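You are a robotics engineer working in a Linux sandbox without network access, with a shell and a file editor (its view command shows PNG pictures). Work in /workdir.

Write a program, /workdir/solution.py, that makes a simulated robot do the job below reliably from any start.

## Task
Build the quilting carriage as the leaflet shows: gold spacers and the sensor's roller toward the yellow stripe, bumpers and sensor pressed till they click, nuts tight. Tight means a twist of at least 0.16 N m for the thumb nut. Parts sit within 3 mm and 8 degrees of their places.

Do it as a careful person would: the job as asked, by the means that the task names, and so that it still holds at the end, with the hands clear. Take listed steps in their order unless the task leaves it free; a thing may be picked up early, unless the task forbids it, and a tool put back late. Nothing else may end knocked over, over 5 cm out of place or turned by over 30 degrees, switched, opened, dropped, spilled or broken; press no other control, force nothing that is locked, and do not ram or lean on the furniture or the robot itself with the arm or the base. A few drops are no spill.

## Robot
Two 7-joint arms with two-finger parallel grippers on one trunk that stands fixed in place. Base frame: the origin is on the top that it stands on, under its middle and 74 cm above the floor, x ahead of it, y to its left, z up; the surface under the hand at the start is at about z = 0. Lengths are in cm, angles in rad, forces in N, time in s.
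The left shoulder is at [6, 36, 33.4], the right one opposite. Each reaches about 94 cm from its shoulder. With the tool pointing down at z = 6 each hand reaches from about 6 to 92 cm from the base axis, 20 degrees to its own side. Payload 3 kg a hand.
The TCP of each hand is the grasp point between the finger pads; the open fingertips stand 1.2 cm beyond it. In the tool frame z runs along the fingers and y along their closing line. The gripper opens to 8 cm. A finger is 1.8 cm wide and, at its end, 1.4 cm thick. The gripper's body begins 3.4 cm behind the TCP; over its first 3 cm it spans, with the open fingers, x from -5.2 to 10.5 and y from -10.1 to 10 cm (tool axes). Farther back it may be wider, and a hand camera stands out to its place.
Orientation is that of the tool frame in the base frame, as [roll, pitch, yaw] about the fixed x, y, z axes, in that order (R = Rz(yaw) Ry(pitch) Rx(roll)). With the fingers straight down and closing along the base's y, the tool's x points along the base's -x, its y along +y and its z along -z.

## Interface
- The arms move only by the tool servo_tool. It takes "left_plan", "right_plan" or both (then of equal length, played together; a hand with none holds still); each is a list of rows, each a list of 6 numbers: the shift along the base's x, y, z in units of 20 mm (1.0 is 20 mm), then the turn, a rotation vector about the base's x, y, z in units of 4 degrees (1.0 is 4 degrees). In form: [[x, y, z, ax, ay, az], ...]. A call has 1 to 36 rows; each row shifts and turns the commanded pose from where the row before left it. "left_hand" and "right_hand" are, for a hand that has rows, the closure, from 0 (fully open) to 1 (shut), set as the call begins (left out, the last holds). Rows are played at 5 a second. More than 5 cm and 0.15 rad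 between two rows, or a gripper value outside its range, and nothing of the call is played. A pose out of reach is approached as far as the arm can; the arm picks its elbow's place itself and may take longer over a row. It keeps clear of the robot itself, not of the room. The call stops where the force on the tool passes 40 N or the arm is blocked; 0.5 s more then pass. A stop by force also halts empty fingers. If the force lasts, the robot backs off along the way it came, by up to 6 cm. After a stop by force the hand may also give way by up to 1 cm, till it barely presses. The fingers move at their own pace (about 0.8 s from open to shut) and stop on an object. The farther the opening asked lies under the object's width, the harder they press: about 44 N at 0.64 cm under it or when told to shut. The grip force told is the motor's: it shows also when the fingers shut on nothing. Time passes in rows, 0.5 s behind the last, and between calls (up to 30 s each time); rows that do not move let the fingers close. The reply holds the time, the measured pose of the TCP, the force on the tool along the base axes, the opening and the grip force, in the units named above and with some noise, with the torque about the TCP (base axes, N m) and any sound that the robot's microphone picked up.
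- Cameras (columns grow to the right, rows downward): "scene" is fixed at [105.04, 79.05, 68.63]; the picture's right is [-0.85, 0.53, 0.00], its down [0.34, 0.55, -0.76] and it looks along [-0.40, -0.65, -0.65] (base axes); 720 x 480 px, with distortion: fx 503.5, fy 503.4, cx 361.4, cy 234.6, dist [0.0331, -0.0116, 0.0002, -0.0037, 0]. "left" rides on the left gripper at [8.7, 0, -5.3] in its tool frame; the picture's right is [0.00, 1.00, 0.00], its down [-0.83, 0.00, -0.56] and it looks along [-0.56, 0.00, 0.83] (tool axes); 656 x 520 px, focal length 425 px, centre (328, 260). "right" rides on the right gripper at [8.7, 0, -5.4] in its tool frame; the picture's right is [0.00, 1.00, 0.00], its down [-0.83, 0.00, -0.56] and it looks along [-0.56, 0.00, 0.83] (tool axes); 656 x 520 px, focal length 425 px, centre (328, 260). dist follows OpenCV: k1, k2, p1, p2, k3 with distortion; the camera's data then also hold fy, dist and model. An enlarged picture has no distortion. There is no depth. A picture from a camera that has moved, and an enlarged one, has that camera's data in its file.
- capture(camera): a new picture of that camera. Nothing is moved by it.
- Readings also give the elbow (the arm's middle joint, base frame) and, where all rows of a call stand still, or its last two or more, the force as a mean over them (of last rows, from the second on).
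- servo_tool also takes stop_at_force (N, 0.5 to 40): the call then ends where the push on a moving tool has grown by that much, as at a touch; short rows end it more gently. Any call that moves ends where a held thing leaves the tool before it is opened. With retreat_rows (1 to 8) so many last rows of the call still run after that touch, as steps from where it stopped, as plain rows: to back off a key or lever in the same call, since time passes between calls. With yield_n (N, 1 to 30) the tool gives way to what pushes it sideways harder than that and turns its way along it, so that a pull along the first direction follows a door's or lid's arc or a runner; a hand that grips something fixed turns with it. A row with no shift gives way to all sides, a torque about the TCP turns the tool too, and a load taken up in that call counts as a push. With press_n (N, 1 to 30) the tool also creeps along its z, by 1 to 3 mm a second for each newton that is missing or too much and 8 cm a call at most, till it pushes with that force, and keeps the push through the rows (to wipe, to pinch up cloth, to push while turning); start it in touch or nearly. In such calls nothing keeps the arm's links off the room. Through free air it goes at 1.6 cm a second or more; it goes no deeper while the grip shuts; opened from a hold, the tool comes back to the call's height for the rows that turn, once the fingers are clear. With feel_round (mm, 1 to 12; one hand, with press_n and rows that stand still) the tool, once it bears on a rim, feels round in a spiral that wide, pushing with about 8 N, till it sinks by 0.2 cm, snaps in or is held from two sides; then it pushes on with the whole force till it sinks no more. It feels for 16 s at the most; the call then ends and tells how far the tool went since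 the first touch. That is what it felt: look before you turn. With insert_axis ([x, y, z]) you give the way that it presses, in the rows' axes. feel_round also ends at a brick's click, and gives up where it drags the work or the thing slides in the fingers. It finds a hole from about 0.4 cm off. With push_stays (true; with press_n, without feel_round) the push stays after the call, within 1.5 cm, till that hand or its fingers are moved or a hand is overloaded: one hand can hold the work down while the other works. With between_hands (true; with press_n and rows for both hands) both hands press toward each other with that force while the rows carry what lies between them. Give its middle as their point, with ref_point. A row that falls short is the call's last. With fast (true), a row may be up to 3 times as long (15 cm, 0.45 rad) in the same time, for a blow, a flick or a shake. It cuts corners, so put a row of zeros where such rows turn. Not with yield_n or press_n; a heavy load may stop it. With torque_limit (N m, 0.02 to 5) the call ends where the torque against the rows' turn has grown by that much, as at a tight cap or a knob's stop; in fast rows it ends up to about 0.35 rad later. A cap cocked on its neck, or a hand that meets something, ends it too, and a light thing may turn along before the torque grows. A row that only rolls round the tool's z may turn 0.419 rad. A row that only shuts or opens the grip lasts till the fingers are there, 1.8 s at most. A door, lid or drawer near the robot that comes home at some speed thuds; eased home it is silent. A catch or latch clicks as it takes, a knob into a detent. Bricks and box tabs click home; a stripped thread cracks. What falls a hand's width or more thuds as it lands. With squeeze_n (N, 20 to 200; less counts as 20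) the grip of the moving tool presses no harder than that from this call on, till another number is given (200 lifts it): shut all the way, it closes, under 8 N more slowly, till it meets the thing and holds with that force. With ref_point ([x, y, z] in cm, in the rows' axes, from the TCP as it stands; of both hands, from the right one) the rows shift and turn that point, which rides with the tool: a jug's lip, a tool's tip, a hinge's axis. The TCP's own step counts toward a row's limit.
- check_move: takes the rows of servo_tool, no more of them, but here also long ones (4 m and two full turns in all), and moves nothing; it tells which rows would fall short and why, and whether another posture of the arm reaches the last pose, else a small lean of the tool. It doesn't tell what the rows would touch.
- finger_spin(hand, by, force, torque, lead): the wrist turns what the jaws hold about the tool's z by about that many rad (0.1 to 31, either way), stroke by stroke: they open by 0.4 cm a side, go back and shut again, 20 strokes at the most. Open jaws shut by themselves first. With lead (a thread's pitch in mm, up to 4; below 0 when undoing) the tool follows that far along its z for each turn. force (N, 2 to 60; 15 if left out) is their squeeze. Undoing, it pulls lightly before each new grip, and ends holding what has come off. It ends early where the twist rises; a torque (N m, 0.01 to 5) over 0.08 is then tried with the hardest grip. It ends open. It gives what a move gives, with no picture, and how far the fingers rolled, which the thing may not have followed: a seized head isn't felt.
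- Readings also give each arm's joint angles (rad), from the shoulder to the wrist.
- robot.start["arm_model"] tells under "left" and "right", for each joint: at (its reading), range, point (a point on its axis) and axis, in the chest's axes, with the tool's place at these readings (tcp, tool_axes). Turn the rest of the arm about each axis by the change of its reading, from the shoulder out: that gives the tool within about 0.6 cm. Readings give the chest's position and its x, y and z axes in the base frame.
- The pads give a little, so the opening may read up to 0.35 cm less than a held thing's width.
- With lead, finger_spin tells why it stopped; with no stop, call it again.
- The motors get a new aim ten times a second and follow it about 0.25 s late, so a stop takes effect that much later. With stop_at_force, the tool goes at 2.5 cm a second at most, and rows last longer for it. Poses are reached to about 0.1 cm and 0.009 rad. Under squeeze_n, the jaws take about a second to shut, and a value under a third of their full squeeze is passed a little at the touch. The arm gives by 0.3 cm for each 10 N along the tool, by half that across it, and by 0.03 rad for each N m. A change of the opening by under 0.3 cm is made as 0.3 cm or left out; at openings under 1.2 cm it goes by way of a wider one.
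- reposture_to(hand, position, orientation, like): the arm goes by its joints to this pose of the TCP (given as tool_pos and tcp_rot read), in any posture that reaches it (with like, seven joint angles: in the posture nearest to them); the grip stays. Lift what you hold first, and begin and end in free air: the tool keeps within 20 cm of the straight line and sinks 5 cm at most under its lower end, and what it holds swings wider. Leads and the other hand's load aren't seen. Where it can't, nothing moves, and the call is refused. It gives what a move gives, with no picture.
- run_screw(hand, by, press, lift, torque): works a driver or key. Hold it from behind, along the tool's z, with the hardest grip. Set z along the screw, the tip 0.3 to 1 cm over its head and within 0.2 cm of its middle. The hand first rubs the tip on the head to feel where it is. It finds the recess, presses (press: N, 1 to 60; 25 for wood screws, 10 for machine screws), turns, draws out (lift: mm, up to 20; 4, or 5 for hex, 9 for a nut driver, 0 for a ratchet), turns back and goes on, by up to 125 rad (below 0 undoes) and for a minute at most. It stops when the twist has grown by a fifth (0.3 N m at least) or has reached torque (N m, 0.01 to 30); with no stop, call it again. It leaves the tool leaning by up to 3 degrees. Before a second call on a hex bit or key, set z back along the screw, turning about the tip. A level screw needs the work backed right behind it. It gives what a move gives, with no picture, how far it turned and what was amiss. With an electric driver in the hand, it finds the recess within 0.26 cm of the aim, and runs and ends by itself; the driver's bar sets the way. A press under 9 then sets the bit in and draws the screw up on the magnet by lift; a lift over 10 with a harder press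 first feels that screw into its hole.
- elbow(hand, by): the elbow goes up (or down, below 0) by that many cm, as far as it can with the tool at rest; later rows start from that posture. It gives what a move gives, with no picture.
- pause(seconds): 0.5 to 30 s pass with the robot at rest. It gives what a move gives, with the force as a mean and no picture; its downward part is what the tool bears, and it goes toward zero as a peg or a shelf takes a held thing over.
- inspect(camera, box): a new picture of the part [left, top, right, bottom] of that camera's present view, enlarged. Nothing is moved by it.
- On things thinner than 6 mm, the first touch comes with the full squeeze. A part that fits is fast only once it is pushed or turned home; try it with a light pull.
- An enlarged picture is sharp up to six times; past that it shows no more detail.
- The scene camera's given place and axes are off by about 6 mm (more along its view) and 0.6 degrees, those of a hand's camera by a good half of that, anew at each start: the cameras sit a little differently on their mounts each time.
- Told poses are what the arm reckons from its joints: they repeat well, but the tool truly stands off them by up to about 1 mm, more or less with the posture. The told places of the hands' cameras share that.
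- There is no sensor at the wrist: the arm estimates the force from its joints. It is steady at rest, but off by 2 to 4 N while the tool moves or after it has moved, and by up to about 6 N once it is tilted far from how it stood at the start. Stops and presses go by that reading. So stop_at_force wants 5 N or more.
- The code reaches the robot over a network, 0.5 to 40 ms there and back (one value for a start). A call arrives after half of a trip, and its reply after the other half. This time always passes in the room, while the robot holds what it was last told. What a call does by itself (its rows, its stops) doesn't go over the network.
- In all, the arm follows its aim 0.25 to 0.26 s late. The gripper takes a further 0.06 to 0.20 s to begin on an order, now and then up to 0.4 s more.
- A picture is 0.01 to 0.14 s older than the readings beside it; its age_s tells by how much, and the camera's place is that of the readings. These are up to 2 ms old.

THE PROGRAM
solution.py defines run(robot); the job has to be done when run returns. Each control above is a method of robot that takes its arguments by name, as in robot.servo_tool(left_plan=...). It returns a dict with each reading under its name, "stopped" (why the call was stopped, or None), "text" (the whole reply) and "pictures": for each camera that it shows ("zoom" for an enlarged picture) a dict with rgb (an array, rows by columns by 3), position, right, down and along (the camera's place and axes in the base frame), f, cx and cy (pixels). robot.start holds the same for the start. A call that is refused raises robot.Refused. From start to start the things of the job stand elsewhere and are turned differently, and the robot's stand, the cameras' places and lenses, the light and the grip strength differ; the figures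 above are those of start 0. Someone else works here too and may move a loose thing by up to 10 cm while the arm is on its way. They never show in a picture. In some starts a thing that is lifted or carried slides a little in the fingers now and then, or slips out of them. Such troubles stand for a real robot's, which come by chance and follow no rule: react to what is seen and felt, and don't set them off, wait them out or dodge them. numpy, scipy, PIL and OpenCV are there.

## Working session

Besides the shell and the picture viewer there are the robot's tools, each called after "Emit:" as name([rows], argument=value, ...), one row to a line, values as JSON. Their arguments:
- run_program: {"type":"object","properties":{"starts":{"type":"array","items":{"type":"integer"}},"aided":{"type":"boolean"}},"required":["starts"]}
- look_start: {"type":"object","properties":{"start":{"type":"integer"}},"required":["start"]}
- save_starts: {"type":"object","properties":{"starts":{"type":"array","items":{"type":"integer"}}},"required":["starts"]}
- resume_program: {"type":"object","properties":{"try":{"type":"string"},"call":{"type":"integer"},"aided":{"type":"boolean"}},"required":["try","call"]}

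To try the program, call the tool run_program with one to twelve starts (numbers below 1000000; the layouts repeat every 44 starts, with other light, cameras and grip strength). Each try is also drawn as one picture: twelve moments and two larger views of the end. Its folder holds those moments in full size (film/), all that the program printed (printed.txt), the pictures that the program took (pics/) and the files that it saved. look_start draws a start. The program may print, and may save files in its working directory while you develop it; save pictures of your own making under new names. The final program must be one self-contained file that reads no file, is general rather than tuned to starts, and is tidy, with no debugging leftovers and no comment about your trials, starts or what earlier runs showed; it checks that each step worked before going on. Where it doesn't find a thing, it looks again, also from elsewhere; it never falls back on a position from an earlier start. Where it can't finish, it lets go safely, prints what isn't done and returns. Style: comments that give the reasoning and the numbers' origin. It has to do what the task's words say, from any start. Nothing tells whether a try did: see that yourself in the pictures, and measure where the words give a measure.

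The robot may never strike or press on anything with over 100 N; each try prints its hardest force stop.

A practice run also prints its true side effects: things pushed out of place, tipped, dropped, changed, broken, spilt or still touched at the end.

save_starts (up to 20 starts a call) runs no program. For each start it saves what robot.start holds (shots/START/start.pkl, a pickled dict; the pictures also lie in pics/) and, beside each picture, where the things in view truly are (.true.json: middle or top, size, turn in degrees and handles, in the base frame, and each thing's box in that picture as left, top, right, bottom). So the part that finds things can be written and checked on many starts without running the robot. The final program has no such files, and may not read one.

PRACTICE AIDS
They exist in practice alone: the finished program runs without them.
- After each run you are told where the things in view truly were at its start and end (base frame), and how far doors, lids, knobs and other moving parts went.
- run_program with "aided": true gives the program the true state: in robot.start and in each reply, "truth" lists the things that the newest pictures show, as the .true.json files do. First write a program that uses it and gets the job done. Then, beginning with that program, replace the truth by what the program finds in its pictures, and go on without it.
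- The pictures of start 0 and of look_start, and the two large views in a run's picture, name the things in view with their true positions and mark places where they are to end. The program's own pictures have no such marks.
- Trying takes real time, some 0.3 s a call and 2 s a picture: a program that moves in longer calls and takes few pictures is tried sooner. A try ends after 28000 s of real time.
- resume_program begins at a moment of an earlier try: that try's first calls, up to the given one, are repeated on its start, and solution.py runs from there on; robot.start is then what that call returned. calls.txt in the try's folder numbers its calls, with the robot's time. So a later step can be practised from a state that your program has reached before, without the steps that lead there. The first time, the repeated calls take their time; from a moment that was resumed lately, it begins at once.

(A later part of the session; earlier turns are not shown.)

Emit:
run_program(starts=[86,47,51,55,64,60,2,4,5,6,9,12])

```text
start 86: the program ran to its end; ended at 1757 s after 924 calls; force stops 1, the hardest at 40 N; side effects: none; picture: runs/024_start86/film.png
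truly, at the start (base frame, cm): carriage plate middle [44.5, -1.3, 2.5], turned 37.0 degrees; hexagonal spacer middle [41.0, -27.1, 0.6], turned -37.0 degrees; steel washer middle [62.9, 7.1, 2.2], turned 45.0 degrees; grooved wheel middle [14.1, -22.6, 1.6], turned 45.0 degrees; hexagonal spacer middle [27.4, -13.2, 1.4], turned 82.0 degrees; grooved wheel middle [19.9, -43.3, 0.8], turned -30.0 degrees; steel washer middle [58.9, 11.1, 2.2], turned 45.0 degrees; round spacer middle [33.7, 7.9, 0.6], turned -83.0 degrees; steel washer middle [54.9, 15.0, 2.2], turned 45.0 degrees; grooved wheel middle [28.6, -21.6, 1.6], turned -154.0 degrees; round spacer middle [33.9, -33.6, 0.6], turned -177.0 degrees; grooved wheel middle [16.6, -8.8, 1.3], turned -112.0 degrees; steel washer middle [51.0, 19.0, 2.2], turned 45.0 degrees; thumb nut middle [72.0, 24.0, 0.8], turned 49.0 degrees; stitch sensor middle [62.4, 25.7, 2.2], turned 45.0 degrees; thumb nut middle [63.0, 15.2, 2.0], turned 45.0 degrees
truly, at the end (base frame, cm): carriage plate middle [43.8, -0.7, 2.5], turned 38.0 degrees; steel washer middle [53.1, -0.5, 4.0], turned 52.0 degrees; grooved wheel middle [46.4, 8.2, 3.0], turned 45.0 degrees; grooved wheel middle [34.6, -0.9, 3.0], turned -44.0 degrees; steel washer middle [41.3, -9.6, 4.0], turned 44.0 degrees; steel washer middle [46.4, 8.2, 4.0], turned 45.0 degrees; grooved wheel middle [53.1, -0.5, 3.0], turned -154.0 degrees; grooved wheel middle [41.2, -9.6, 3.0], turned -125.0 degrees; steel washer middle [34.6, -0.9, 4.0], turned 46.0 degrees; thumb nut middle [46.4, 8.2, 5.0], turned 169.0 degrees; stitch sensor middle [44.5, -1.6, 2.0], turned 38.0 degrees; thumb nut middle [34.5, -0.9, 5.0], turned 170.0 degrees; thumb nut middle [53.1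, -0.5, 5.0], turned 21.0 degrees; rubber bumper middle [34.6, -7.8, 1.6], turned -105.0 degrees; thumb nut middle [41.2, -9.6, 5.0], turned 62.0 degrees; rubber bumper middle [53.0, 6.4, 1.6], turned 119.0 degrees
one place was left out of the tour: no hand camera gets a view of the place
trouble: a bumper's stem missed the holder's hole
trouble: no gold spacer where one was expected
trouble: a thumb nut has been moved
the carriage is built

start 47: the program ran to its end; ended at 1789 s after 949 calls; force stops 0; side effects: none; picture: runs/024_start47/film.png
truly, at the start (base frame, cm): carriage plate middle [57.6, 15.5, 2.5], turned 94.0 degrees; hexagonal spacer middle [71.5, -14.4, 0.6], turned -147.0 degrees; steel washer middle [64.4, 34.5, 2.2], turned 90.0 degrees; grooved wheel middle [51.0, -21.0, 1.6], turned 90.0 degrees; hexagonal spacer middle [35.2, -18.3, 0.6], turned -44.0 degrees; grooved wheel middle [72.4, 3.1, 0.8], turned -43.0 degrees; steel washer middle [58.8, 34.5, 2.2], turned 90.0 degrees; round spacer middle [74.9, -3.8, 0.6], turned 87.0 degrees; steel washer middle [53.2, 34.5, 2.2], turned 90.0 degrees; grooved wheel middle [58.5, -4.8, 1.6], turned -139.0 degrees; round spacer middle [42.7, 23.1, 0.6], turned 96.0 degrees; grooved wheel middle [47.2, -13.0, 1.6], turned -162.0 degrees; steel washer middle [47.6, 34.5, 2.2], turned 90.0 degrees; thumb nut middle [43.4, 31.2, 1.1], turned 12.0 degrees; stitch sensor middle [50.9, 47.3, 2.2], turned 90.0 degrees; thumb nut middle [58.8, 40.3, 2.0], turned 90.0 degrees
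truly, at the end (base frame, cm): carriage plate middle [56.9, 15.6, 2.5], turned 94.0 degrees; steel washer middle [61.7, 23.4, 4.0], turned 74.0 degrees; grooved wheel middle [50.8, 22.6, 3.0], turned 89.0 degrees; grooved wheel middle [61.8, 23.4, 3.0], turned -41.0 degrees; steel washer middle [62.9, 8.5, 4.0], turned 135.0 degrees; steel washer middle [50.8, 22.6, 4.0], turned 89.0 degrees; grooved wheel middle [62.9, 8.5, 3.0], turned -138.0 degrees; grooved wheel middle [51.9, 7.7, 3.0], turned -165.0 degrees; steel washer middle [52.0, 7.7, 4.0], turned 120.0 degrees; thumb nut middle [62.9, 8.5, 5.0], turned 53.0 degrees; stitch sensor middle [58.0, 15.7, 2.0], turned 94.0 degrees; thumb nut middle [61.8, 23.5, 5.0], turned 89.0 degrees; thumb nut middle [50.8, 22.7, 5.0], turned -150.0 degrees; rubber bumper middle [57.7, 4.0, 1.6], turned 135.0 degrees; thumb nut middle [51.9, 7.7, 5.0], turned -58.0 degrees; rubber bumper middle [56.0, 27.2, 1.6], turned 123.0 degrees
trouble: a part slipped out of the fingers
trouble: a part slipped out of the fingers
trouble: a part slipped out of the fingers
the carriage is built

start 51: the program ran to its end; ended at 1528 s after 785 calls; force stops 1, the hardest at 40 N; side effects: none; picture: runs/024_start51/film.png
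truly, at the start (base frame, cm): carriage plate middle [56.0, 14.0, 2.5], turned 90.0 degrees; hexagonal spacer middle [42.2, 5.0, 0.6], turned 154.0 degrees; steel washer middle [64.4, 34.5, 2.2], turned 90.0 degrees; grooved wheel middle [51.0, -21.0, 1.6], turned 90.0 degrees; hexagonal spacer middle [71.3, 13.5, 0.6], turned 57.0 degrees; grooved wheel middle [32.3, -10.5, 0.8], turned 154.0 degrees; steel washer middle [58.8, 34.5, 2.2], turned 90.0 degrees; round spacer middle [41.8, 16.9, 0.6], turned -50.0 degrees; steel washer middle [53.2, 34.5, 2.2], turned 90.0 degrees; grooved wheel middle [71.8, -3.5, 0.8], turned 148.0 degrees; round spacer middle [40.0, 10.0, 0.6], turned 134.0 degrees; grooved wheel middle [67.8, -12.6, 1.6], turned 133.0 degrees; steel washer middle [47.6, 34.5, 2.2], turned 90.0 degrees; thumb nut middle [42.1, 33.8, 0.8], turned 137.0 degrees; stitch sensor middle [50.9, 47.3, 2.2], turned 90.0 degrees; thumb nut middle [58.8, 40.3, 2.0], turned 90.0 degrees
truly, at the end (base frame, cm): carriage plate middle [55.4, 14.2, 2.5], turned 90.0 degrees; steel washer middle [60.9, 6.7, 4.0], turned 90.0 degrees; grooved wheel middle [49.9, 6.7, 3.0], turned 90.0 degrees; grooved wheel middle [49.9, 21.7, 3.0], turned -161.0 degrees; grooved wheel middle [60.8, 21.7, 3.0], turned 150.0 degrees; grooved wheel middle [60.9, 6.7, 3.0], turned 126.0 degrees; steel washer middle [49.9, 6.7, 4.0], turned 74.0 degrees; thumb nut middle [60.9, 6.7, 5.0], turned -75.0 degrees; stitch sensor middle [56.5, 14.2, 2.0], turned 90.0 degrees; thumb nut middle [60.9, 21.7, 5.0], turned 97.0 degrees; thumb nut middle [49.9, 21.7, 5.0], turned -151.0 degrees; rubber bumper middle [55.4, 25.8, 1.6], turned 129.0 degrees; thumb nut middle [49.9, 6.7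, 5.0], turned 41.0 degrees; rubber bumper middle [55.4, 2.6, 1.6], turned 135.0 degrees; carriage leaflet middle [25.9, 15.7, 13.3], turned 93.0 degrees; nut rack board middle [56.2, 41.6, 1.2], turned 90.0 degrees
trouble: the left arm fell short: stopped in row 2 (left hand): the arm was blocked (forearm on something outside); the commanded pose is now the measured one
trouble: no thumb nut where one was expected
the carriage is built

start 55: the program ran to its end; ended at 2094 s after 1090 calls; force stops 1, the hardest at 40 N; side effects: none; picture: runs/024_start55/film.png
truly, at the start (base frame, cm): carriage plate middle [56.0, 14.0, 2.5], turned 90.0 degrees; hexagonal spacer middle [70.5, -25.8, 0.6], turned 25.0 degrees; steel washer middle [64.4, 34.5, 2.2], turned 90.0 degrees; grooved wheel middle [51.0, -21.0, 1.6], turned 90.0 degrees; hexagonal spacer middle [42.2, 20.8, 0.6], turned 116.0 degrees; grooved wheel middle [56.9, -30.5, 0.8], turned 26.0 degrees; steel washer middle [58.8, 34.5, 2.2], turned 90.0 degrees; round spacer middle [59.5, -14.0, 1.4], turned -107.0 degrees; steel washer middle [53.2, 34.5, 2.2], turned 90.0 degrees; grooved wheel middle [71.8, 5.8, 0.8], turned 107.0 degrees; round spacer middle [32.1, -12.2, 0.6], turned -173.0 degrees; grooved wheel middle [46.0, -8.7, 1.6], turned -33.0 degrees; steel washer middle [47.6, 34.5, 2.2], turned 90.0 degrees; thumb nut middle [66.7, 45.0, 2.0], turned -164.0 degrees; stitch sensor middle [50.9, 47.3, 2.2], turned 90.0 degrees; thumb nut middle [58.8, 40.3, 2.0], turned 90.0 degrees
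truly, at the end (base frame, cm): carriage plate middle [55.4, 13.9, 2.5], turned 89.0 degrees; steel washer middle [60.7, 6.4, 4.0], turned 99.0 degrees; grooved wheel middle [50.0, 21.5, 3.0], turned 90.0 degrees; grooved wheel middle [49.8, 6.5, 3.0], turned 26.0 degrees; steel washer middle [61.0, 21.3, 4.0], turned 81.0 degrees; steel washer middle [49.8, 6.5, 4.0], turned 52.0 degrees; grooved wheel middle [61.0, 21.4, 3.0], turned 115.0 degrees; grooved wheel middle [60.7, 6.4, 3.0], turned -34.0 degrees; steel washer middle [50.0, 21.5, 4.0], turned 99.0 degrees; thumb nut middle [50.0, 21.5, 5.0], turned -180.0 degrees; stitch sensor middle [56.5, 13.9, 2.0], turned 89.0 degrees; thumb nut middle [61.0, 21.3, 5.0], turned 74.0 degrees; thumb nut middle [60.8, 6.3, 5.0], turned -151.0 degrees; rubber bumper middle [55.6, 25.5, 1.6], turned 74.0 degrees; thumb nut middle [49.8, 6.5, 5.0], turned -171.0 degrees; rubber bumper middle [55.2, 2.3, 1.6], turned 14.0 degrees
trouble: a part slipped out of the fingers
trouble: a part slipped out of the fingers
trouble: a part slipped out of the fingers
trouble: a wheel has been moved
trouble: a part slipped out of the fingers
the carriage is built

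start 64: the program ran to its end; ended at 1762 s after 957 calls; force stops 0; side effects: none; picture: runs/024_start64/film.png
truly, at the start (base frame, cm): carriage plate middle [56.0, 14.0, 2.5], turned 90.0 degrees; hexagonal spacer middle [42.0, 2.9, 0.6], turned 111.0 degrees; steel washer middle [64.4, 34.5, 2.2], turned 90.0 degrees; grooved wheel middle [51.0, -21.0, 1.6], turned 90.0 degrees; hexagonal spacer middle [43.9, -19.2, 1.1], turned 0.0 degrees; grooved wheel middle [53.4, -3.6, 1.6], turned -100.0 degrees; steel washer middle [58.8, 34.5, 2.2], turned 90.0 degrees; round spacer middle [41.5, 21.5, 0.6], turned 100.0 degrees; steel washer middle [53.2, 34.5, 2.2], turned 90.0 degrees; grooved wheel middle [72.8, -10.7, 0.8], turned 6.0 degrees; round spacer middle [51.4, -28.7, 0.6], turned -169.0 degrees; grooved wheel middle [72.5, 16.6, 0.8], turned -151.0 degrees; steel washer middle [47.6, 34.5, 2.2], turned 90.0 degrees; thumb nut middle [69.5, 30.1, 0.8], turned -13.0 degrees; stitch sensor middle [50.9, 47.3, 2.2], turned 90.0 degrees; thumb nut middle [58.8, 40.3, 2.0], turned 90.0 degrees
truly, at the end (base frame, cm): carriage plate middle [55.5, 14.1, 2.5], turned 90.0 degrees; steel washer middle [61.0, 6.7, 4.0], turned 87.0 degrees; grooved wheel middle [50.0, 6.6, 3.0], turned 90.0 degrees; grooved wheel middle [61.0, 6.6, 3.0], turned -100.0 degrees; steel washer middle [61.0, 21.6, 4.0], turned 90.0 degrees; steel washer middle [50.0, 21.6, 4.0], turned 90.0 degrees; grooved wheel middle [50.0, 21.6, 3.0], turned 5.0 degrees; grooved wheel middle [61.0, 21.6, 3.0], turned -149.0 degrees; steel washer middle [50.0, 6.7, 4.0], turned 89.0 degrees; thumb nut middle [61.0, 21.6, 5.0], turned -13.0 degrees; stitch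 sensor middle [56.6, 14.1, 2.0], turned 90.0 degrees; thumb nut middle [61.0, 6.6, 5.0], turned 106.0 degrees; thumb nut middle [50.0, 21.6, 5.0], turned -149.0 degrees; rubber bumper middle [55.5, 2.5, 1.6], turned 61.0 degrees; thumb nut middle [50.0, 6.6, 5.0], turned 12.0 degrees; rubber bumper middle [55.5, 25.7, 1.6], turned 89.0 degrees
trouble: a part slipped out of the fingers
trouble: a part slipped out of the fingers
trouble: a part slipped out of the fingers
the carriage is built

start 60: the program ran to its end; ended at 1048 s after 864 calls; force stops 0; side effects: none; picture: runs/024_start60/film.png
truly, at the start (base frame, cm): carriage plate middle [41.9, -1.8, 2.5], turned 50.0 degrees; hexagonal spacer middle [9.7, -11.8, 0.6], turned -85.0 degrees; steel washer middle [62.9, 7.1, 2.2], turned 45.0 degrees; grooved wheel middle [14.1, -22.6, 1.6], turned 45.0 degrees; hexagonal spacer middle [55.8, -12.4, 0.6], turned 67.0 degrees; grooved wheel middle [22.3, -1.8, 0.8], turned 145.0 degrees; steel washer middle [58.9, 11.1, 2.2], turned 45.0 degrees; round spacer middle [46.2, -21.0, 0.6], turned 142.0 degrees; steel washer middle [54.9, 15.0, 2.2], turned 45.0 degrees; grooved wheel middle [34.6, -31.7, 0.8], turned -54.0 degrees; round spacer middle [27.0, -29.6, 1.4], turned 151.0 degrees; grooved wheel middle [28.4, -19.7, 1.6], turned 163.0 degrees; steel washer middle [51.0, 19.0, 2.2], turned 45.0 degrees; thumb nut middle [56.2, 33.4, 0.8], turned -141.0 degrees; stitch sensor middle [62.4, 25.7, 2.2], turned 45.0 degrees; thumb nut middle [63.0, 15.2, 2.0], turned 45.0 degrees
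truly, at the end (base frame, cm): carriage plate middle [41.9, -1.8, 2.5], turned 50.0 degrees; hexagonal spacer middle [9.7, -11.8, 0.6], turned -85.0 degrees; steel washer middle [62.9, 7.1, 2.2], turned 45.0 degrees; grooved wheel middle [14.1, -22.6, 1.6], turned 45.0 degrees; hexagonal spacer middle [55.8, -12.4, 0.6], turned 67.0 degrees; grooved wheel middle [22.3, -1.8, 0.8], turned 145.0 degrees; steel washer middle [58.9, 11.1, 2.2], turned 45.0 degrees; thumb nut middle [56.2, 33.4, 0.8], turned -141.0 degrees; stitch sensor middle [77.6, 23.5, 1.5], turned 150.0 degrees; thumb nut middle [63.0, 15.2, 2.0], turned 45.0 degrees; thumb nut middle [59.0, 19.1, 2.0], turned 45.0 degrees; rubber bumper middle [73.0, 31.6, 1.0], turned -25.0 degrees; rubber bumper middle [74.2, 12.8, 1.3], turned -66.0 degrees; yellow t-shirt middle [56.6, 66.7, -0.1], its own corners (two of the hem, then the upper outer ends) [[61.5, 38.7, 0.2], [85.0, 62.3, 0.2], [61.6, 87.5, -8.7], [30.9, 57.2, 0.3]], the middle of its top edge [42.5, 81.2, 0.2], 100% lying open
trouble: the sensor did not click
trouble: a sensor would not lie level
trouble: a sensor would not lie level
trouble: a part slipped out of the fingers
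one place was left out of the tour: no hand camera gets a view of the place
trouble: a sensor would not lie level
trouble: a sensor would not lie level
trouble: a part slipped out of the fingers
trouble: a part slipped out of the fingers
not done: sensor at (0, 0) on the plate; bumper at (0, -11.6) on the plate; bumper at (0, 11.6) on the plate; gold spacer at (5.5, 7.5) on the plate; gold spacer at (5.5, -7.5) on the plate; round spacer at (-5.5, 7.5) on the plate; round spacer at (-5.5, -7.5) on the plate; wheel at (5.5, 7.5) on the plate; wheel at (5.5, -7.5) on the plate; wheel at (-5.5, 7.5) on the plate; wheel at (-5.5, -7.5) on the plate; washer at (5.5, 7.5) on the plate; washer at (5.5, -7.5) on the plate; washer at (-5.5, 7.5) on the plate; washer at (-5.5, -7.5) on the plate; thumb nut at (5.5, 7.5) on the plate; thumb nut at (5.5, -7.5) on the plate; thumb nut at (-5.5, 7.5) on the plate; thumb nut at (-5.5, -7.5) on the plate

start 2: the program ran to its end; ended at 1676 s after 876 calls; force stops 0; side effects: none; picture: runs/024_start2/film.png
truly, at the start (base frame, cm): carriage plate middle [56.1, 13.8, 2.5], turned 89.0 degrees; hexagonal spacer middle [69.1, 14.4, 0.6], turned -169.0 degrees; steel washer middle [64.4, 34.5, 2.2], turned 90.0 degrees; grooved wheel middle [51.0, -21.0, 1.6], turned 90.0 degrees; hexagonal spacer middle [56.7, -27.3, 0.6], turned -21.0 degrees; grooved wheel middle [72.0, -22.1, 0.8], turned 48.0 degrees; steel washer middle [58.8, 34.5, 2.2], turned 90.0 degrees; round spacer middle [63.4, -4.5, 1.4], turned 115.0 degrees; steel washer middle [53.2, 34.5, 2.2], turned 90.0 degrees; grooved wheel middle [72.8, -9.9, 0.8], turned 66.0 degrees; round spacer middle [64.6, -8.9, 1.4], turned 92.0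 degrees; grooved wheel middle [60.8, -17.8, 1.6], turned -172.0 degrees; steel washer middle [47.6, 34.5, 2.2], turned 90.0 degrees; thumb nut middle [71.0, 45.9, 0.8], turned 52.0 degrees; stitch sensor middle [50.9, 47.3, 2.2], turned 90.0 degrees; thumb nut middle [58.8, 40.3, 2.0], turned 90.0 degrees
truly, at the end (base frame, cm): carriage plate middle [55.1, 14.0, 2.5], turned 88.0 degrees; steel washer middle [60.8, 21.2, 4.0], turned 89.0 degrees; grooved wheel middle [49.8, 21.7, 3.0], turned 89.0 degrees; grooved wheel middle [49.3, 6.7, 3.0], turned 46.0 degrees; steel washer middle [60.3, 6.3, 4.0], turned 129.0 degrees; steel washer middle [49.8, 21.7, 4.0], turned 89.0 degrees; grooved wheel middle [60.8, 21.3, 3.0], turned 50.0 degrees; grooved wheel middle [60.3, 6.3, 3.0], turned -173.0 degrees; steel washer middle [49.3, 6.7, 4.0], turned 97.0 degrees; thumb nut middle [49.9, 21.7, 5.0], turned -174.0 degrees; stitch sensor middle [56.2, 14.0, 2.0], turned 88.0 degrees; thumb nut middle [60.9, 21.3, 5.0], turned 89.0 degrees; thumb nut middle [60.3, 6.3, 5.0], turned -168.0 degrees; rubber bumper middle [55.5, 25.6, 1.6], turned 164.0 degrees; thumb nut middle [49.3, 6.7, 5.0], turned 72.0 degrees; rubber bumper middle [54.6, 2.4, 1.6], turned 103.0 degrees
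trouble: a bumper's stem missed the holder's hole
trouble: a part slipped out of the fingers
the carriage is built

start 4: the program ran to its end; ended at 1671 s after 873 calls; force stops 1, the hardest at 40 N; side effects: none; picture: runs/024_start4/film.png
truly, at the start (base frame, cm): carriage plate middle [57.1, 13.1, 2.5], turned 88.0 degrees; hexagonal spacer middle [43.2, 8.6, 0.6], turned -114.0 degrees; steel washer middle [64.4, 34.5, 2.2], turned 90.0 degrees; grooved wheel middle [50.4, -20.0, 1.6], turned 87.0 degrees; hexagonal spacer middle [59.5, -32.2, 0.6], turned -67.0 degrees; grooved wheel middle [57.5, -20.7, 1.6], turned -90.0 degrees; steel washer middle [58.8, 34.5, 2.2], turned 90.0 degrees; round spacer middle [56.3, -27.3, 0.6], turned 7.0 degrees; steel washer middle [53.2, 34.5, 2.2], turned 90.0 degrees; grooved wheel middle [42.5, -21.1, 1.3], turned -110.0 degrees; round spacer middle [72.7, -3.5, 0.6], turned 105.0 degrees; grooved wheel middle [71.7, 10.5, 0.8], turned -39.0 degrees; steel washer middle [47.6, 34.5, 2.2], turned 90.0 degrees; thumb nut middle [42.6, 52.1, 0.8], turned 153.0 degrees; stitch sensor middle [50.9, 47.3, 2.2], turned 90.0 degrees; thumb nut middle [58.8, 40.3, 2.0], turned 90.0 degrees
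truly, at the end (base frame, cm): carriage plate middle [56.5, 13.4, 2.5], turned 87.0 degrees; steel washer middle [62.4, 20.6, 4.0], turned 81.0 degrees; grooved wheel middle [51.5, 21.1, 3.0], turned 87.0 degrees; grooved wheel middle [61.7, 5.6, 3.0], turned -89.0 degrees; steel washer middle [61.7, 5.6, 4.0], turned 70.0 degrees; steel washer middle [51.5, 21.1, 4.0], turned 91.0 degrees; grooved wheel middle [50.7, 6.2, 3.0], turned -111.0 degrees; grooved wheel middle [62.4, 20.6, 3.0], turned -37.0 degrees; steel washer middle [50.7, 6.2, 4.0], turned 102.0 degrees; thumb nut middle [51.4, 21.1, 5.0], turned -147.0 degrees; stitch sensor middle [57.6, 13.3, 2.0], turned 87.0 degrees; thumb nut middle [62.4, 20.6, 5.0], turned 89.0 degrees; thumb nut middle [61.7, 5.6, 5.0], turned -164.0 degrees; rubber bumper middle [56.0, 1.8, 1.6], turned 74.0 degrees; thumb nut middle [50.7, 6.1, 5.0], turned 9.0 degrees; rubber bumper middle [57.1, 24.9, 1.6], turned 105.0 degrees
trouble: a part slipped out of the fingers
trouble: no thumb nut where one was expected
the carriage is built

start 5: the program ran to its end; ended at 1625 s after 818 calls; force stops 0; side effects: none; picture: runs/024_start5/film.png
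truly, at the start (base frame, cm): carriage plate middle [56.1, 15.7, 2.5], turned 87.0 degrees; hexagonal spacer middle [72.4, 7.8, 0.6], turned 176.0 degrees; steel washer middle [64.4, 34.5, 2.2], turned 90.0 degrees; grooved wheel middle [51.2, -21.6, 1.6], turned 88.0 degrees; hexagonal spacer middle [41.9, 8.1, 0.6], turned -130.0 degrees; grooved wheel middle [46.0, -7.8, 1.6], turned 8.0 degrees; steel washer middle [58.8, 34.5, 2.2], turned 90.0 degrees; round spacer middle [39.9, -11.6, 0.6], turned -132.0 degrees; steel washer middle [53.2, 34.5, 2.2], turned 90.0 degrees; grooved wheel middle [65.7, -23.0, 1.6], turned -78.0 degrees; round spacer middle [42.1, 17.3, 0.6], turned -99.0 degrees; grooved wheel middle [69.1, -8.2, 1.4], turned 2.0 degrees; steel washer middle [47.6, 34.5, 2.2], turned 90.0 degrees; thumb nut middle [66.7, 43.2, 2.0], turned 124.0 degrees; stitch sensor middle [50.9, 47.3, 2.2], turned 90.0 degrees; thumb nut middle [58.8, 40.3, 2.0], turned 90.0 degrees
truly, at the end (base frame, cm): carriage plate middle [55.2, 16.6, 2.5], turned 87.0 degrees; steel washer middle [61.0, 23.8, 4.0], turned 87.0 degrees; grooved wheel middle [50.1, 24.4, 3.0], turned 87.0 degrees; grooved wheel middle [60.2, 8.8, 3.0], turned 7.0 degrees; steel washer middle [60.2, 8.8, 4.0], turned 90.0 degrees; steel washer middle [50.1, 24.3, 4.0], turned 86.0 degrees; grooved wheel middle [49.3, 9.4, 3.0], turned -79.0 degrees; grooved wheel middle [61.0, 23.8, 3.0], turned 27.0 degrees; steel washer middle [49.3, 9.4, 4.0], turned 107.0 degrees; thumb nut middle [49.3, 9.4, 5.0], turned -139.0 degrees; stitch sensor middle [56.3, 16.5, 2.0], turned 87.0 degrees; thumb nut middle [60.2, 8.8, 5.0], turned 131.0 degrees; thumb nut middle [50.1, 24.3, 5.0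], turned -142.0 degrees; rubber bumper middle [54.5, 5.0, 1.6], turned 133.0 degrees; thumb nut middle [61.0, 23.8, 5.0], turned 0.0 degrees; rubber bumper middle [55.8, 28.1, 1.6], turned 135.0 degrees
trouble: a part slipped out of the fingers
trouble: a thumb nut did not find its place
the carriage is built

start 6: the program ran to its end; ended at 1559 s after 787 calls; force stops 1, the hardest at 40 N; side effects: none; picture: runs/024_start6/film.png
truly, at the start (base frame, cm): carriage plate middle [56.7, 12.4, 2.5], turned 92.0 degrees; hexagonal spacer middle [41.8, 10.0, 0.6], turned 105.0 degrees; steel washer middle [64.4, 34.5, 2.2], turned 90.0 degrees; grooved wheel middle [50.1, -21.0, 1.6], turned 92.0 degrees; hexagonal spacer middle [73.8, 19.1, 0.6], turned -119.0 degrees; grooved wheel middle [70.8, 3.9, 0.8], turned -125.0 degrees; steel washer middle [58.8, 34.5, 2.2], turned 90.0 degrees; round spacer middle [71.9, -6.1, 0.6], turned -177.0 degrees; steel washer middle [53.2, 34.5, 2.2], turned 90.0 degrees; grooved wheel middle [67.7, -15.8, 1.3], turned -83.0 degrees; round spacer middle [72.2, 13.3, 0.6], turned 71.0 degrees; grooved wheel middle [65.5, -25.0, 1.3], turned -58.0 degrees; steel washer middle [47.6, 34.5, 2.2], turned 90.0 degrees; thumb nut middle [69.0, 35.4, 0.8], turned 108.0 degrees; stitch sensor middle [50.9, 47.3, 2.2], turned 90.0 degrees; thumb nut middle [58.8, 40.3, 2.0], turned 90.0 degrees
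truly, at the end (base frame, cm): carriage plate middle [55.9, 12.3, 2.5], turned 92.0 degrees; grooved wheel middle [50.2, 19.6, 3.0], turned 93.0 degrees; grooved wheel middle [61.2, 20.0, 3.0], turned -125.0 degrees; steel washer middle [61.6, 5.0, 4.0], turned 88.0 degrees; steel washer middle [50.2, 19.6, 4.0], turned 93.0 degrees; grooved wheel middle [61.6, 5.0, 3.0], turned -86.0 degrees; grooved wheel middle [50.7, 4.7, 3.0], turned -64.0 degrees; steel washer middle [50.7, 4.7, 4.0], turned 86.0 degrees; thumb nut middle [61.2, 20.0, 5.0], turned 107.0 degrees; stitch sensor middle [57.0, 12.4, 2.0], turned 92.0 degrees; thumb nut middle [61.6, 5.0, 5.0], turned -135.0 degrees; thumb nut middle [50.2, 19.7, 5.0], turned -149.0 degrees; rubber bumper middle [55.6, 23.9, 1.6], turned 104.0 degrees; thumb nut middle [50.6, 4.7, 5.0], turned -61.0 degrees; rubber bumper middle [56.2, 0.7, 1.6], turned 104.0 degrees; carriage leaflet middle [28.1, 11.8, 13.3], turned 92.0 degrees
the carriage is built

start 9: the program ran to its end; ended at 1534 s after 778 calls; force stops 0; side effects: none; picture: runs/024_start9/film.png
truly, at the start (base frame, cm): carriage plate middle [57.5, 12.1, 2.5], turned 91.0 degrees; hexagonal spacer middle [74.7, 14.3, 0.6], turned -128.0 degrees; steel washer middle [64.4, 34.5, 2.2], turned 90.0 degrees; grooved wheel middle [51.0, -21.0, 1.6], turned 90.0 degrees; hexagonal spacer middle [56.3, -8.1, 1.4], turned 69.0 degrees; grooved wheel middle [73.2, -13.0, 0.8], turned -15.0 degrees; steel washer middle [58.8, 34.5, 2.2], turned 90.0 degrees; round spacer middle [33.4, -16.5, 0.6], turned -36.0 degrees; steel washer middle [53.2, 34.5, 2.2], turned 90.0 degrees; grooved wheel middle [43.3, -17.8, 1.3],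 turned -48.0 degrees; round spacer middle [67.1, -23.7, 1.4], turned -96.0 degrees; grooved wheel middle [53.2, -28.8, 0.8], turned -110.0 degrees; steel washer middle [47.6, 34.5, 2.2], turned 90.0 degrees; thumb nut middle [44.8, 47.0, 2.0], turned -56.0 degrees; stitch sensor middle [50.9, 47.3, 2.2], turned 90.0 degrees; thumb nut middle [58.8, 40.3, 2.0], turned 90.0 degrees
truly, at the end (base frame, cm): carriage plate middle [56.9, 12.4, 2.5], turned 92.0 degrees; steel washer middle [62.2, 20.0, 4.0], turned 87.0 degrees; grooved wheel middle [62.6, 5.1, 3.0], turned 92.0 degrees; grooved wheel middle [62.2, 20.0, 3.0], turned -13.0 degrees; steel washer middle [62.6, 5.1, 4.0], turned 92.0 degrees; steel washer middle [51.2, 19.7, 4.0], turned 85.0 degrees; grooved wheel middle [51.2, 19.7, 3.0], turned -48.0 degrees; grooved wheel middle [51.6, 4.7, 3.0], turned -109.0 degrees; steel washer middle [51.6, 4.7, 4.0], turned 111.0 degrees; thumb nut middle [62.2, 20.0, 5.0], turned -56.0 degrees; stitch sensor middle [58.0, 12.4, 2.0], turned 92.0 degrees; thumb nut middle [62.6, 5.0, 5.0], turned 111.0 degrees; thumb nut middle [51.2, 19.7, 5.0], turned -153.0 degrees; rubber bumper middle [56.5, 23.9, 1.6], turned 91.0 degrees; thumb nut middle [51.6, 4.7, 5.0], turned -79.0 degrees; rubber bumper middle [57.3, 0.8, 1.6], turned 45.0 degrees
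the carriage is built

start 12: the program ran to its end; ended at 1784 s after 962 calls; force stops 2, the hardest at 40 N; side effects: none; picture: runs/024_start12/film.png
truly, at the start (base frame, cm): carriage plate middle [57.0, 13.0, 2.5], turned 87.0 degrees; hexagonal spacer middle [66.6, -17.7, 1.4], turned -60.0 degrees; steel washer middle [64.4, 34.5, 2.2], turned 90.0 degrees; grooved wheel middle [51.0, -21.0, 1.6], turned 90.0 degrees; hexagonal spacer middle [71.9, 8.5, 0.6], turned 83.0 degrees; grooved wheel middle [62.8, -5.1, 1.6], turned 64.0 degrees; steel washer middle [58.8, 34.5, 2.2], turned 90.0 degrees; round spacer middle [72.6, -12.3, 0.6], turned -134.0 degrees; steel washer middle [53.2, 34.5, 2.2], turned 90.0 degrees; grooved wheel middle [61.3, -29.4, 0.8], turned 144.0 degrees; round spacer middle [33.9, -24.7, 0.6], turned 159.0 degrees; grooved wheel middle [42.6, -17.1, 1.2], turned 179.0 degrees; steel washer middle [47.6, 34.5, 2.2], turned 90.0 degrees; thumb nut middle [47.0, 53.2, 0.8], turned -145.0 degrees; stitch sensor middle [50.9, 47.3, 2.2], turned 90.0 degrees; thumb nut middle [58.8, 40.3, 2.0], turned 90.0 degrees
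truly, at the end (base frame, cm): carriage plate middle [56.4, 13.2, 2.5], turned 87.0 degrees; steel washer middle [62.3, 20.4, 4.0], turned 88.0 degrees; grooved wheel middle [61.5, 5.4, 3.0], turned 89.0 degrees; grooved wheel middle [62.3, 20.4, 3.0], turned 65.0 degrees; steel washer middle [61.5, 5.4, 4.0], turned 89.0 degrees; steel washer middle [51.4, 21.0, 4.0], turned 88.0 degrees; grooved wheel middle [50.6, 6.0, 3.0], turned 165.0 degrees; grooved wheel middle [51.4, 21.0, 3.0], turned -174.0 degrees; steel washer middle [50.6, 6.0, 4.0], turned 87.0 degrees; thumb nut middle [51.3, 21.0, 5.0], turned -54.0 degrees; stitch sensor middle [57.5, 13.1, 2.0], turned 87.0 degrees; thumb nut middle [62.3, 20.4, 5.0], turned 75.0 degrees; thumb nut middle [61.5, 5.4, 5.0], turned -155.0 degrees; rubber bumper middle [55.8, 1.6, 1.6], turned 149.0 degrees; thumb nut middle [50.5, 6.0, 5.0], turned -51.0 degrees; rubber bumper middle [57.1, 24.8, 1.6], turned 151.0 degrees
trouble: a part slipped out of the fingers
trouble: a part slipped out of the fingers
trouble: a part slipped out of the fingers
trouble: a part slipped out of the fingers
the carriage is built
```

```bash
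cd /workdir; grep -h "LOOSEN" runs/024*/log.txt | cut -c1-400; grep -h -A3 "OFFSET" runs/024*/log.txt | grep -v "^   [lr]" | head -0; grep "ROUND\|nut touch\|TIGHT" runs/024*/log.txt | cut -c10-260 | awk -F: '{printf "%s", ($1!=p?"\n"$1":":""); p=$1; $1=""; printf " |%s", substr($0,1,150)}' | cut -c1-700
```

```text
LOOSEN [(-79.1, 0.01), (-78.7, -0.03), (-78.0, -0.08), (-77.5, -0.08), (-77.0, -0.07), (-76.6, -0.14), (-76.3, -0.2), (-75.9, -0.26), (-75.1, -0.28), (-74.9, -0.14), (-74.4, -0.29), (-73.9, -0.21), (-73.2, -0.28), (-71.6, -0.39), (-69.5, -0.37), (-67.7, -0.3), (-65.3, -0.37), (-64.7, -0.28), (-64.7, -0.29), (-63.8, -0.32)]
LOOSEN [(-78.8, 0.01), (-78.7, -0.16), (-78.7, -0.15), (-78.1, -0.34), (-77.6, -0.24), (-77.1, -0.22), (-76.6, -0.27), (-76.1, -0.13), (-75.6, 0.0), (-75.0, -0.17), (-74.5, -0.11), (-74.0, -0.23), (-73.4, -0.04), (-71.3, -0.11), (-69.3, -0.32), (-67.1, 0.0), (-65.3, -0.08), (-64.9, -0.1), (-64.1, -0.31), (-63.9, -0.3)]
LOOSEN [(-78.4, 0.03), (-78.3, 0.08), (-77.9, -0.07), (-77.5, -0.15), (-77.0, -0.24), (-76.5, -0.26), (-76.0, -0.29), (-75.9, -0.21), (-75.3, -0.24), (-74.9, -0.31), (-74.2, -0.35), (-73.5, -0.26), (-73.1, -0.27), (-71.3, -0.39), (-69.0, -0.3), (-67.1, -0.31), (-65.3, -0.4), (-64.8, -0.33), (-64.3, -0.36), (-63.7, -0.29)]
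LOOSEN [(-76.7, -0.12), (-76.5, -0.33), (-76.0, -0.43), (-75.5, -0.43), (-75.0, -0.43), (-74.5, -0.44), (-74.0, -0.44), (-73.5, -0.45), (-73.0, -0.45), (-72.5, -0.44), (-72.0, -0.41), (-71.4, -0.43), (-70.9, -0.44), (-69.1, -0.45), (-67.0, -0.45), (-65.0, -0.26), (-62.8, -0.2), (-62.7, -0.24), (-62.0, -0.26), (-61.2, -0.21)]
LOOSEN [(-75.9, 0.13), (-75.9, 0.12), (-75.6, -0.03), (-74.9, -0.17), (-74.6, -0.15), (-74.2, -0.13), (-73.7, -0.11), (-73.3, -0.14), (-72.8, -0.1), (-72.4, -0.13), (-71.8, -0.18), (-71.4, -0.12), (-70.9, -0.07), (-68.5, -0.11), (-66.8, -0.18), (-64.9, -0.18), (-62.8, -0.09), (-62.2, -0.09), (-61.7, -0.14), (-61.2, -0.12)]
LOOSEN [(-78.7, 0.19), (-78.3, -0.03), (-78.0, -0.08), (-77.5, 0.11), (-77.1, -0.01), (-76.5, -0.07), (-75.9, -0.12), (-75.4, -0.02), (-74.9, -0.15), (-74.8, -0.17), (-74.3, -0.23), (-73.6, -0.19), (-73.1, -0.2), (-71.2, -0.27), (-69.4, -0.2), (-67.3, -0.2), (-65.2, -0.16), (-64.6, -0.15), (-64.0, -0.12), (-64.0, -0.09)]
LOOSEN [(-78.7, 0.22), (-78.7, 0.22), (-78.2, 0.15), (-77.7, 0.1), (-77.1, 0.04), (-76.7, -0.04), (-76.3, -0.01), (-76.0, -0.07), (-75.3, -0.07), (-74.8, -0.14), (-74.7, -0.11), (-74.2, -0.15), (-73.3, -0.11), (-71.4, -0.05), (-69.2, -0.03), (-67.4, -0.1), (-65.4, 0.0), (-64.6, -0.02), (-64.5, 0.01), (-63.8, 0.01)]
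LOOSEN [(-79.8, 0.06), (-79.7, -0.15), (-79.7, -0.15), (-79.2, -0.16), (-78.7, -0.12), (-78.1, -0.07), (-77.6, -0.12), (-77.0, -0.07), (-76.5, -0.16), (-75.9, -0.16), (-75.4, -0.11), (-74.8, -0.13), (-74.8, -0.12), (-72.5, -0.12), (-70.5, -0.17), (-68.4, -0.05), (-66.4, 0.05), (-65.6, 0.03), (-65.2, 0.01), (-65.1, -0.01)]
LOOSEN [(-78.8, -0.08), (-78.5, -0.14), (-78.0, -0.25), (-77.5, -0.16), (-76.9, -0.11), (-76.3, -0.1), (-75.7, -0.12), (-75.7, -0.12), (-74.9, -0.14), (-74.2, -0.21), (-74.0, -0.23), (-73.2, -0.06), (-72.8, -0.07), (-70.8, -0.07), (-68.7, 0.22), (-66.7, -0.07), (-64.8, -0.17), (-64.5, -0.2), (-63.9, -0.2), (-63.3, -0.1)]
LOOSEN [(-97.4, 0.08), (-97.3, -0.13), (-96.8, -0.15), (-96.3, -0.14), (-95.8, -0.12), (-95.3, -0.04), (-94.8, -0.13), (-94.3, -0.19), (-93.8, -0.14), (-93.3, -0.16), (-92.8, -0.18), (-92.3, -0.21), (-91.8, -0.23), (-89.9, -0.2), (-87.9, -0.17), (-85.7, -0.04), (-83.7, -0.02), (-83.4, -0.01), (-82.5, -0.05), (-82.3, -0.07)]
LOOSEN [(-79.7, 0.13), (-79.3, -0.01), (-78.9, -0.08), (-78.4, -0.13), (-77.9, -0.06), (-77.1, -0.01), (-76.6, 0.02), (-76.1, -0.05), (-75.7, -0.03), (-75.3, -0.1), (-74.8, -0.08), (-74.6, -0.13), (-73.9, -0.2), (-72.1, -0.05), (-70.0, -0.19), (-68.1, -0.27), (-66.0, -0.08), (-65.5, -0.2), (-64.9, -0.15), (-64.3, -0.18)]

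start12/log.txt: | nut touch [-0.06  0.02 -0.13] | TIGHT 37.787 | nut touch [ 0.03 -0.04  0.  ] | ROUND ['the left tool went since the first touch  [-0.14, 0.32, -0.08]', 'stops so far  2, the hardest at 40 N', 'stopped in row 3 (left hand)  the f | TIGHT 37.176 | nut touch [-0.03 -0.02 -0.15] | TIGHT 37.613 | nut touch [ 0.01  0.03 -0.18] | TIGHT 37.613
start2/log.txt: | nut touch [-0.01  0.03 -0.17] | TIGHT 37.351 | nut touch [-0.01 -0.03 -0.01] | ROUND ['the left tool went since the first touch  [0.01, 0.27, -0.15]', 'stopped in row 3 (left hand)  it sank and bears again, or is held from two s | TIGHT 37.613 | nut touch [-0.02  0.06 -0.18] | TIGHT 37.613 | nut touch [-0.01  0.03 -0.17] | TIGHT 37.351
start4/log.txt: | nut touch [-0.01  0.   -0.17] | TIGHT 37.351 | nut touch [0.02 0.02 0.01] | ROUND ['the left tool went since the first touch  [-0.06, -0.26, -0.07]', 'stops so far  1, the hardest at 40 N', 'stopped in row 3 (left hand)  the  | TIGHT 37.613 | nut touch [-0.07  0.04 -0.15] | TIGHT 37.613 | nut touch [-0.05 -0.01 -0.11] | TIGHT 37.613
start47/log.txt: | nut touch [-0.06  0.02 -0.16] | TIGHT 37.613 | nut touch [ 0.04 -0.1  -0.01] | ROUND ['the left tool went since the first touch  [0.04, 0.39, -0.12]', 'stopped in row 3 (left hand)  it sank and bears again, or is held from two s | TIGHT 37.176 | nut touch [-0.03  0.01 -0.2 ] | TIGHT 37.613 | nut touch [ 0.06  0.02 -0.09] | TIGHT 37.351
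start5/log.txt: | nut touch [-0.02  0.04 -0.16] | TIGHT 37.613 | nut touch [ 0.03 -0.06  0.09] | ROUND ['the left tool went since the first touch  [-0.24, -0.24, -0.14]', 'stopped in row 3 (left hand)  it sank and bears again, or is held from two | nut touch [-0.02 -0.03  0.  ] | ROUND ['the left tool went since the first touch  [-0.44, 0.29, -0.06]'] -0.0031498194863415208 | TIGHT 37.613 | nut touch [-0.02 -0.04 -0.12] | TIGHT 39.025999999999996 | nut touch [-0.04 -0.   -0.07] | TIGHT 37.613
start51/log.txt: | nut touch [ 0.05 -0.03 -0.16] | TIGHT 37.787 | nut touch [0.09 0.04 0.07] | ROUND ['the left tool went since the first touch  [-0.44, 0.19, -0.12]', 'stops so far  2, the hardest at 40 N', 'stopped in row 3 (left hand)  the f | TIGHT 37.613 | nut touch [-0.01  0.01 -0.16] | TIGHT 37.613 | nut touch [-0.07 -0.04 -0.1 ] | TIGHT 37.613
start55/log.txt: | nut touch [-0.    0.06 -0.17] | TIGHT 37.787 | nut touch [ 0.05 -0.02 -0.02] | ROUND ['the left tool went since the first touch  [-0.3, 0.08, -0.12]', 'stops so far  1, the hardest at 40 N', 'stopped in row 3 (left hand)  the fo | TIGHT 52.937 | nut touch [-0.01  0.02 -0.18] | TIGHT 37.508 | nut touch [ 0.04  0.   -0.16] | TIGHT 37.595
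start6/log.txt: | nut touch [ 0.04  0.06 -0.2 ] | TIGHT 37.456 | nut touch [-0.05 -0.04 -0.04] | ROUND ['the left tool went since the first touch  [0.31, 0.05, -0.13]', 'stops so far  1, the hardest at 40 N', 'stopped in row 3 (left hand)  the fo | TIGHT 38.066 | nut touch [-0.04 -0.01 -0.21] | TIGHT 37.613 | nut touch [ 0.01 -0.02 -0.07] | TIGHT 42.004
start64/log.txt: | nut touch [-0.01  0.01 -0.14] | TIGHT 37.787 | nut touch [ 0.03  0.05 -0.  ] | ROUND ['the left tool went since the first touch  [-0.35, -0.21, -0.18]', 'stopped in row 3 (left hand)  it sank and bears again, or is held from two | TIGHT 37.63 | nut touch [ 0.04  0.01 -0.18] | TIGHT 37.613 | nut touch [ 0.01  0.   -0.18] | TIGHT 37.613
start86/log.txt: | nut touch [ 0.01  0.06 -0.2 ] | TIGHT 38.189 | nut touch [-0.04  0.04  0.  ] | ROUND ['the left tool went since the first touch  [0.03, 0.3, -0.11]', 'stopped in row 3 (left hand)  it sank and bears again, or is held from two si | TIGHT 37.613 | nut touch [-0.01 -0.04 -0.17] | TIGHT 37.613 | nut touch [ 0.01  0.04 -0.16] | TIGHT 37.787
start9/log.txt: | nut touch [ 0.04 -0.   -0.16] | TIGHT 37.333 | nut touch [0.05 0.01 0.  ] | ROUND ['the left tool went since the first touch  [-0.33, -0.24, -0.15]', 'stopped in row 3 (left hand)  it sank and bears again, or is held from two | TIGHT 37.159 | nut touch [-0.09  0.08 -0.15] | TIGHT 37.613 | nut touch [-0.03 -0.02 -0.14] | TIGHT 37.159
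```

```bash
cd /workdir && awk '/===== sensor/{f=1} f' runs/024_start60/log.txt | head -75 | cut -c1-200
```

```text
===== sensor at (0, 0) on the plate 85.4 132
   r 10  [ 39.07 -58.01  34.03] miss [0.07 0.01 0.03] gap 8.0 q3 -0.3 sag 0  
   l 16  [63.39 27.21 13.73] miss [0.01 0.01 0.05] gap 8.0 q3 0.5 sag 1  
look sensor 0.96 [61.52 26.36  2.05] 0 1
    [v001]
   l 10  [63.09 25.31 13.64] miss [ 0.05  0.04 -0.04] gap 8.0 q3 0.7 sag 1  
look sensor 1.13 [61.58 26.46  2.1 ] 2 2
    [v002]
plan left [61.58 26.46  2.72] -45 0.0 5.6 0.25  None 154
   l 4  [61.56 26.51  7.78] miss [-0.02  0.05  0.06] gap 5.6 q3 0.6 sag 2  
look sensor 1.26 [61.61 26.4   2.06] 0 1
    [v003]
   l 4  [61.62 26.38  5.25] miss [ 0.01 -0.02 -0.03] gap 5.6 q3 0.6 sag 2  
   l 2  [61.62 26.35  4.62] miss [ 0.01 -0.05  0.04] gap 5.6 q3 0.6 sag 2  
   l 6 {'stop_at_force': 6.0} [61.61 26.39  2.59] miss [-0.   -0.01 -0.09] gap 5.6 q3 0.5 sag 2  
   l 1  [61.61 26.39  2.59] miss [-0.   -0.01 -0.09] gap 4.34 q3 0.5 sag 2  
   l 4  [61.59 26.4   3.81] miss [-0.02 -0.   -0.07] gap 4.34 q3 0.5 sag 2  
   l 4  [61.61 26.42  6.39] miss [-0.    0.02  0.01] gap 4.34 q3 0.6 sag 2  
   l 16  [41.82 -1.94  5.58] miss [-0.05 -0.06  0.  ] gap 4.34 q3 0.6 sag 2  
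grip 0.41 [ 0.09 -0.05  0.01] 1.0 alt 0.91 [-0.33 -0.03  0.48] 0.4
sight 0.99 [ 0.02 -0.02 -0.  ]
    [v004]
   l 2  [41.69 -1.66  4.56] miss [0.03 0.02 0.01] gap 4.34 q3 0.6 sag 2  
   l 2  [41.66 -1.68  4.09] miss [-0.   -0.   -0.01] gap 4.34 q3 0.6 sag 2  
   l 2  [41.62 -1.67  3.86] miss [-0.04  0.01  0.06] gap 4.34 q3 0.6 sag 2  
   l 6 {'stop_at_force': 12} [41.75 -1.75  3.38] miss [ 0.09 -0.07  0.28] gap 4.34 q3 0.6 sag 2  
   l 16 {'stop_at_force': 30} [41.94 -1.92  3.15] miss [ 0.28 -0.24  2.2 ] gap 4.34 q3 0.6 sag 2 stopped in row 11 (left hand): the force on the tool changed by as much as  
   l 16 {'stop_at_force': 38} [42.12 -2.11  3.02] miss [ 0.18 -0.19  2.07] gap 4.34 q3 0.6 sag 2 stopped in row 12 (left hand): the force on the tool changed by as much as  
TROUBLE the sensor did not click
   l 7  [42.1  -2.1   8.99] miss [-0.02  0.01 -0.01] gap 4.34 q3 0.7 sag 2  
   l 19  [80.26 26.52  5.57] miss [-0.02  0.01 -0.04] gap 4.34 q3 0.5 sag 2  
   l 2  [80.26 26.49  4.69] miss [-0.02 -0.02  0.08] gap 4.34 q3 0.5 sag 2  
   l 9 {'stop_at_force': 6.0} [80.27 26.53  2.6 ] miss [-0.01  0.02 -0.01] gap 4.34 q3 0.5 sag 2  
   l 1  [80.27 26.52  2.59] miss [-0.01  0.01 -0.02] gap 5.33 q3 0.5 sag 2  
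   l 4  [80.25 26.52  4.09] miss [-0.03  0.01 -0.02] gap 5.33 q3 0.5 sag 2  
   l 3  [80.33 26.55  7.63] miss [0.05 0.04 0.02] gap 5.33 q3 0.5 sag 2  
===== sensor at (0, 0) on the plate 143.4 211
   l 13  [80.15 24.34 13.16] miss [-0.05 -0.05  0.03] gap 5.33 q3 0.6 sag 2  
look sensor 1.36 [80.83 26.12  1.56] 25 1
    [v005]
plan left [80.83 26.12  2.18] -30 0.0 5.6 2.16  (array([76.32, 40.45,  2.19]), -30, -24.0, 2, None) 216
   l 13  [80.83 26.21  7.14] miss [-0.    0.09 -0.03] gap 5.63 q3 0.5 sag 2  
look sensor 1.31 [80.85 26.11  1.54] 25 1
    [v006]
   l 4  [80.86 26.09  4.71] miss [ 0.01 -0.02 -0.05] gap 5.63 q3 0.5 sag 2  
   l 2  [80.81 26.1   4.1 ] miss [-0.04 -0.01  0.04] gap 5.63 q3 0.5 sag 2  
   l 6 {'stop_at_force': 6.0} [80.86 26.16  2.15] miss [ 0.01  0.05 -0.01] gap 5.63 q3 0.5 sag 1  
   l 1  [80.87 26.17  2.14] miss [ 0.02  0.06 -0.02] gap 4.35 q3 0.5 sag 1  
   l 4  [80.85 26.12  3.32] miss [ 0.    0.01 -0.04] gap 4.35 q3 0.5 sag 2  
   l 4  [80.86 26.16  5.86] miss [0.01 0.05 0.  ] gap 4.35 q3 0.5 sag 1  
   l 11  [76.35 40.46  5.25] miss [0.03 0.01 0.06] gap 4.35 q3 0.6 sag 3  
   l 2  [76.38 40.43  4.13] miss [ 0.06 -0.02 -0.06] gap 4.35 q3 0.6 sag 3  
   l 9 {'stop_at_force': 6.0} [76.33 40.5   2.24] miss [0.01 0.05 0.05] gap 4.35 q3 0.6 sag 3  
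   l 1  [76.32 40.45  2.22] miss [ 0.   -0.    0.03] gap 5.34 q3 0.5 sag 3  
   l 4  [76.29 40.46  3.7 ] miss [-0.03  0.01  0.01] gap 5.34 q3 0.6 sag 3  
   l 3  [76.32 40.41  7.17] miss [ 0.   -0.04 -0.02] gap 5.34 q3 0.6 sag 3  
   l 8  [78.02 39.04 13.19] miss [-0.02 -0.03  0.06] gap 5.34 q3 0.5 sag 1  
look sensor 1.35 [77.46 39.67  1.54] 25 1
    [v007]
plan left [77.26 39.79  2.25] -31 15.0 5.6 2.17  (array([80.1 , 26.58,  2.16]), -30, -9.0, 1, None) 245
   l 3  [77.27 39.87  7.19] miss [ 0.01  0.08 -0.05] gap 5.65 q3 0.4 sag 1  
look sensor 1.34 [77.51 39.61  1.54] 26 1
    [v008]
   l 4  [77.34 39.69  4.91] miss [ 0.03 -0.04  0.07] gap 5.65 q3 0.4 sag 1  
   l 2  [77.28 39.74  4.09] miss [-0.03  0.01 -0.05] gap 5.65 q3 0.4 sag 1  
   l 6 {'stop_at_force': 6.0} [77.35 39.71  2.27] miss [ 0.04 -0.02  0.03] gap 5.65 q3 0.4 sag 1  
   l 1  [77.35 39.72  2.27] miss [ 0.04 -0.01  0.03] gap 4.34 q3 0.4 sag 1  
   l 4  [77.3  39.72  3.39] miss [-0.01 -0.01 -0.05] gap 4.34 q3 0.5 sag 1  
   l 4  [77.32 39.76  5.93] miss [ 0.01  0.03 -0.01] gap 4.34 q3 0.5 sag 1  
   l 10  [80.12 26.53  5.28] miss [ 0.02 -0.05  0.12] gap 4.34 q3 0.5 sag 2  
   l 2  [80.1  26.59  4.07] miss [-0.    0.01 -0.09] gap 4.34 q3 0.5 sag 2  
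   l 9 {'stop_at_force': 6.0} [80.14 26.55  2.24] miss [ 0.04 -0.03  0.08] gap 4.34 q3 0.5 sag 2  
   l 1  [80.12 26.58  2.21] miss [0.02 0.   0.05] gap 5.33 q3 0.5 sag 2  
   l 4  [80.13 26.61  3.72] miss [0.03 0.03 0.06] gap 5.33 q3 0.5 sag 2  
   l 3  [80.13 26.56  7.13] miss [ 0.03 -0.02 -0.03] gap 5.33 q3 0.6 sag 2  
```

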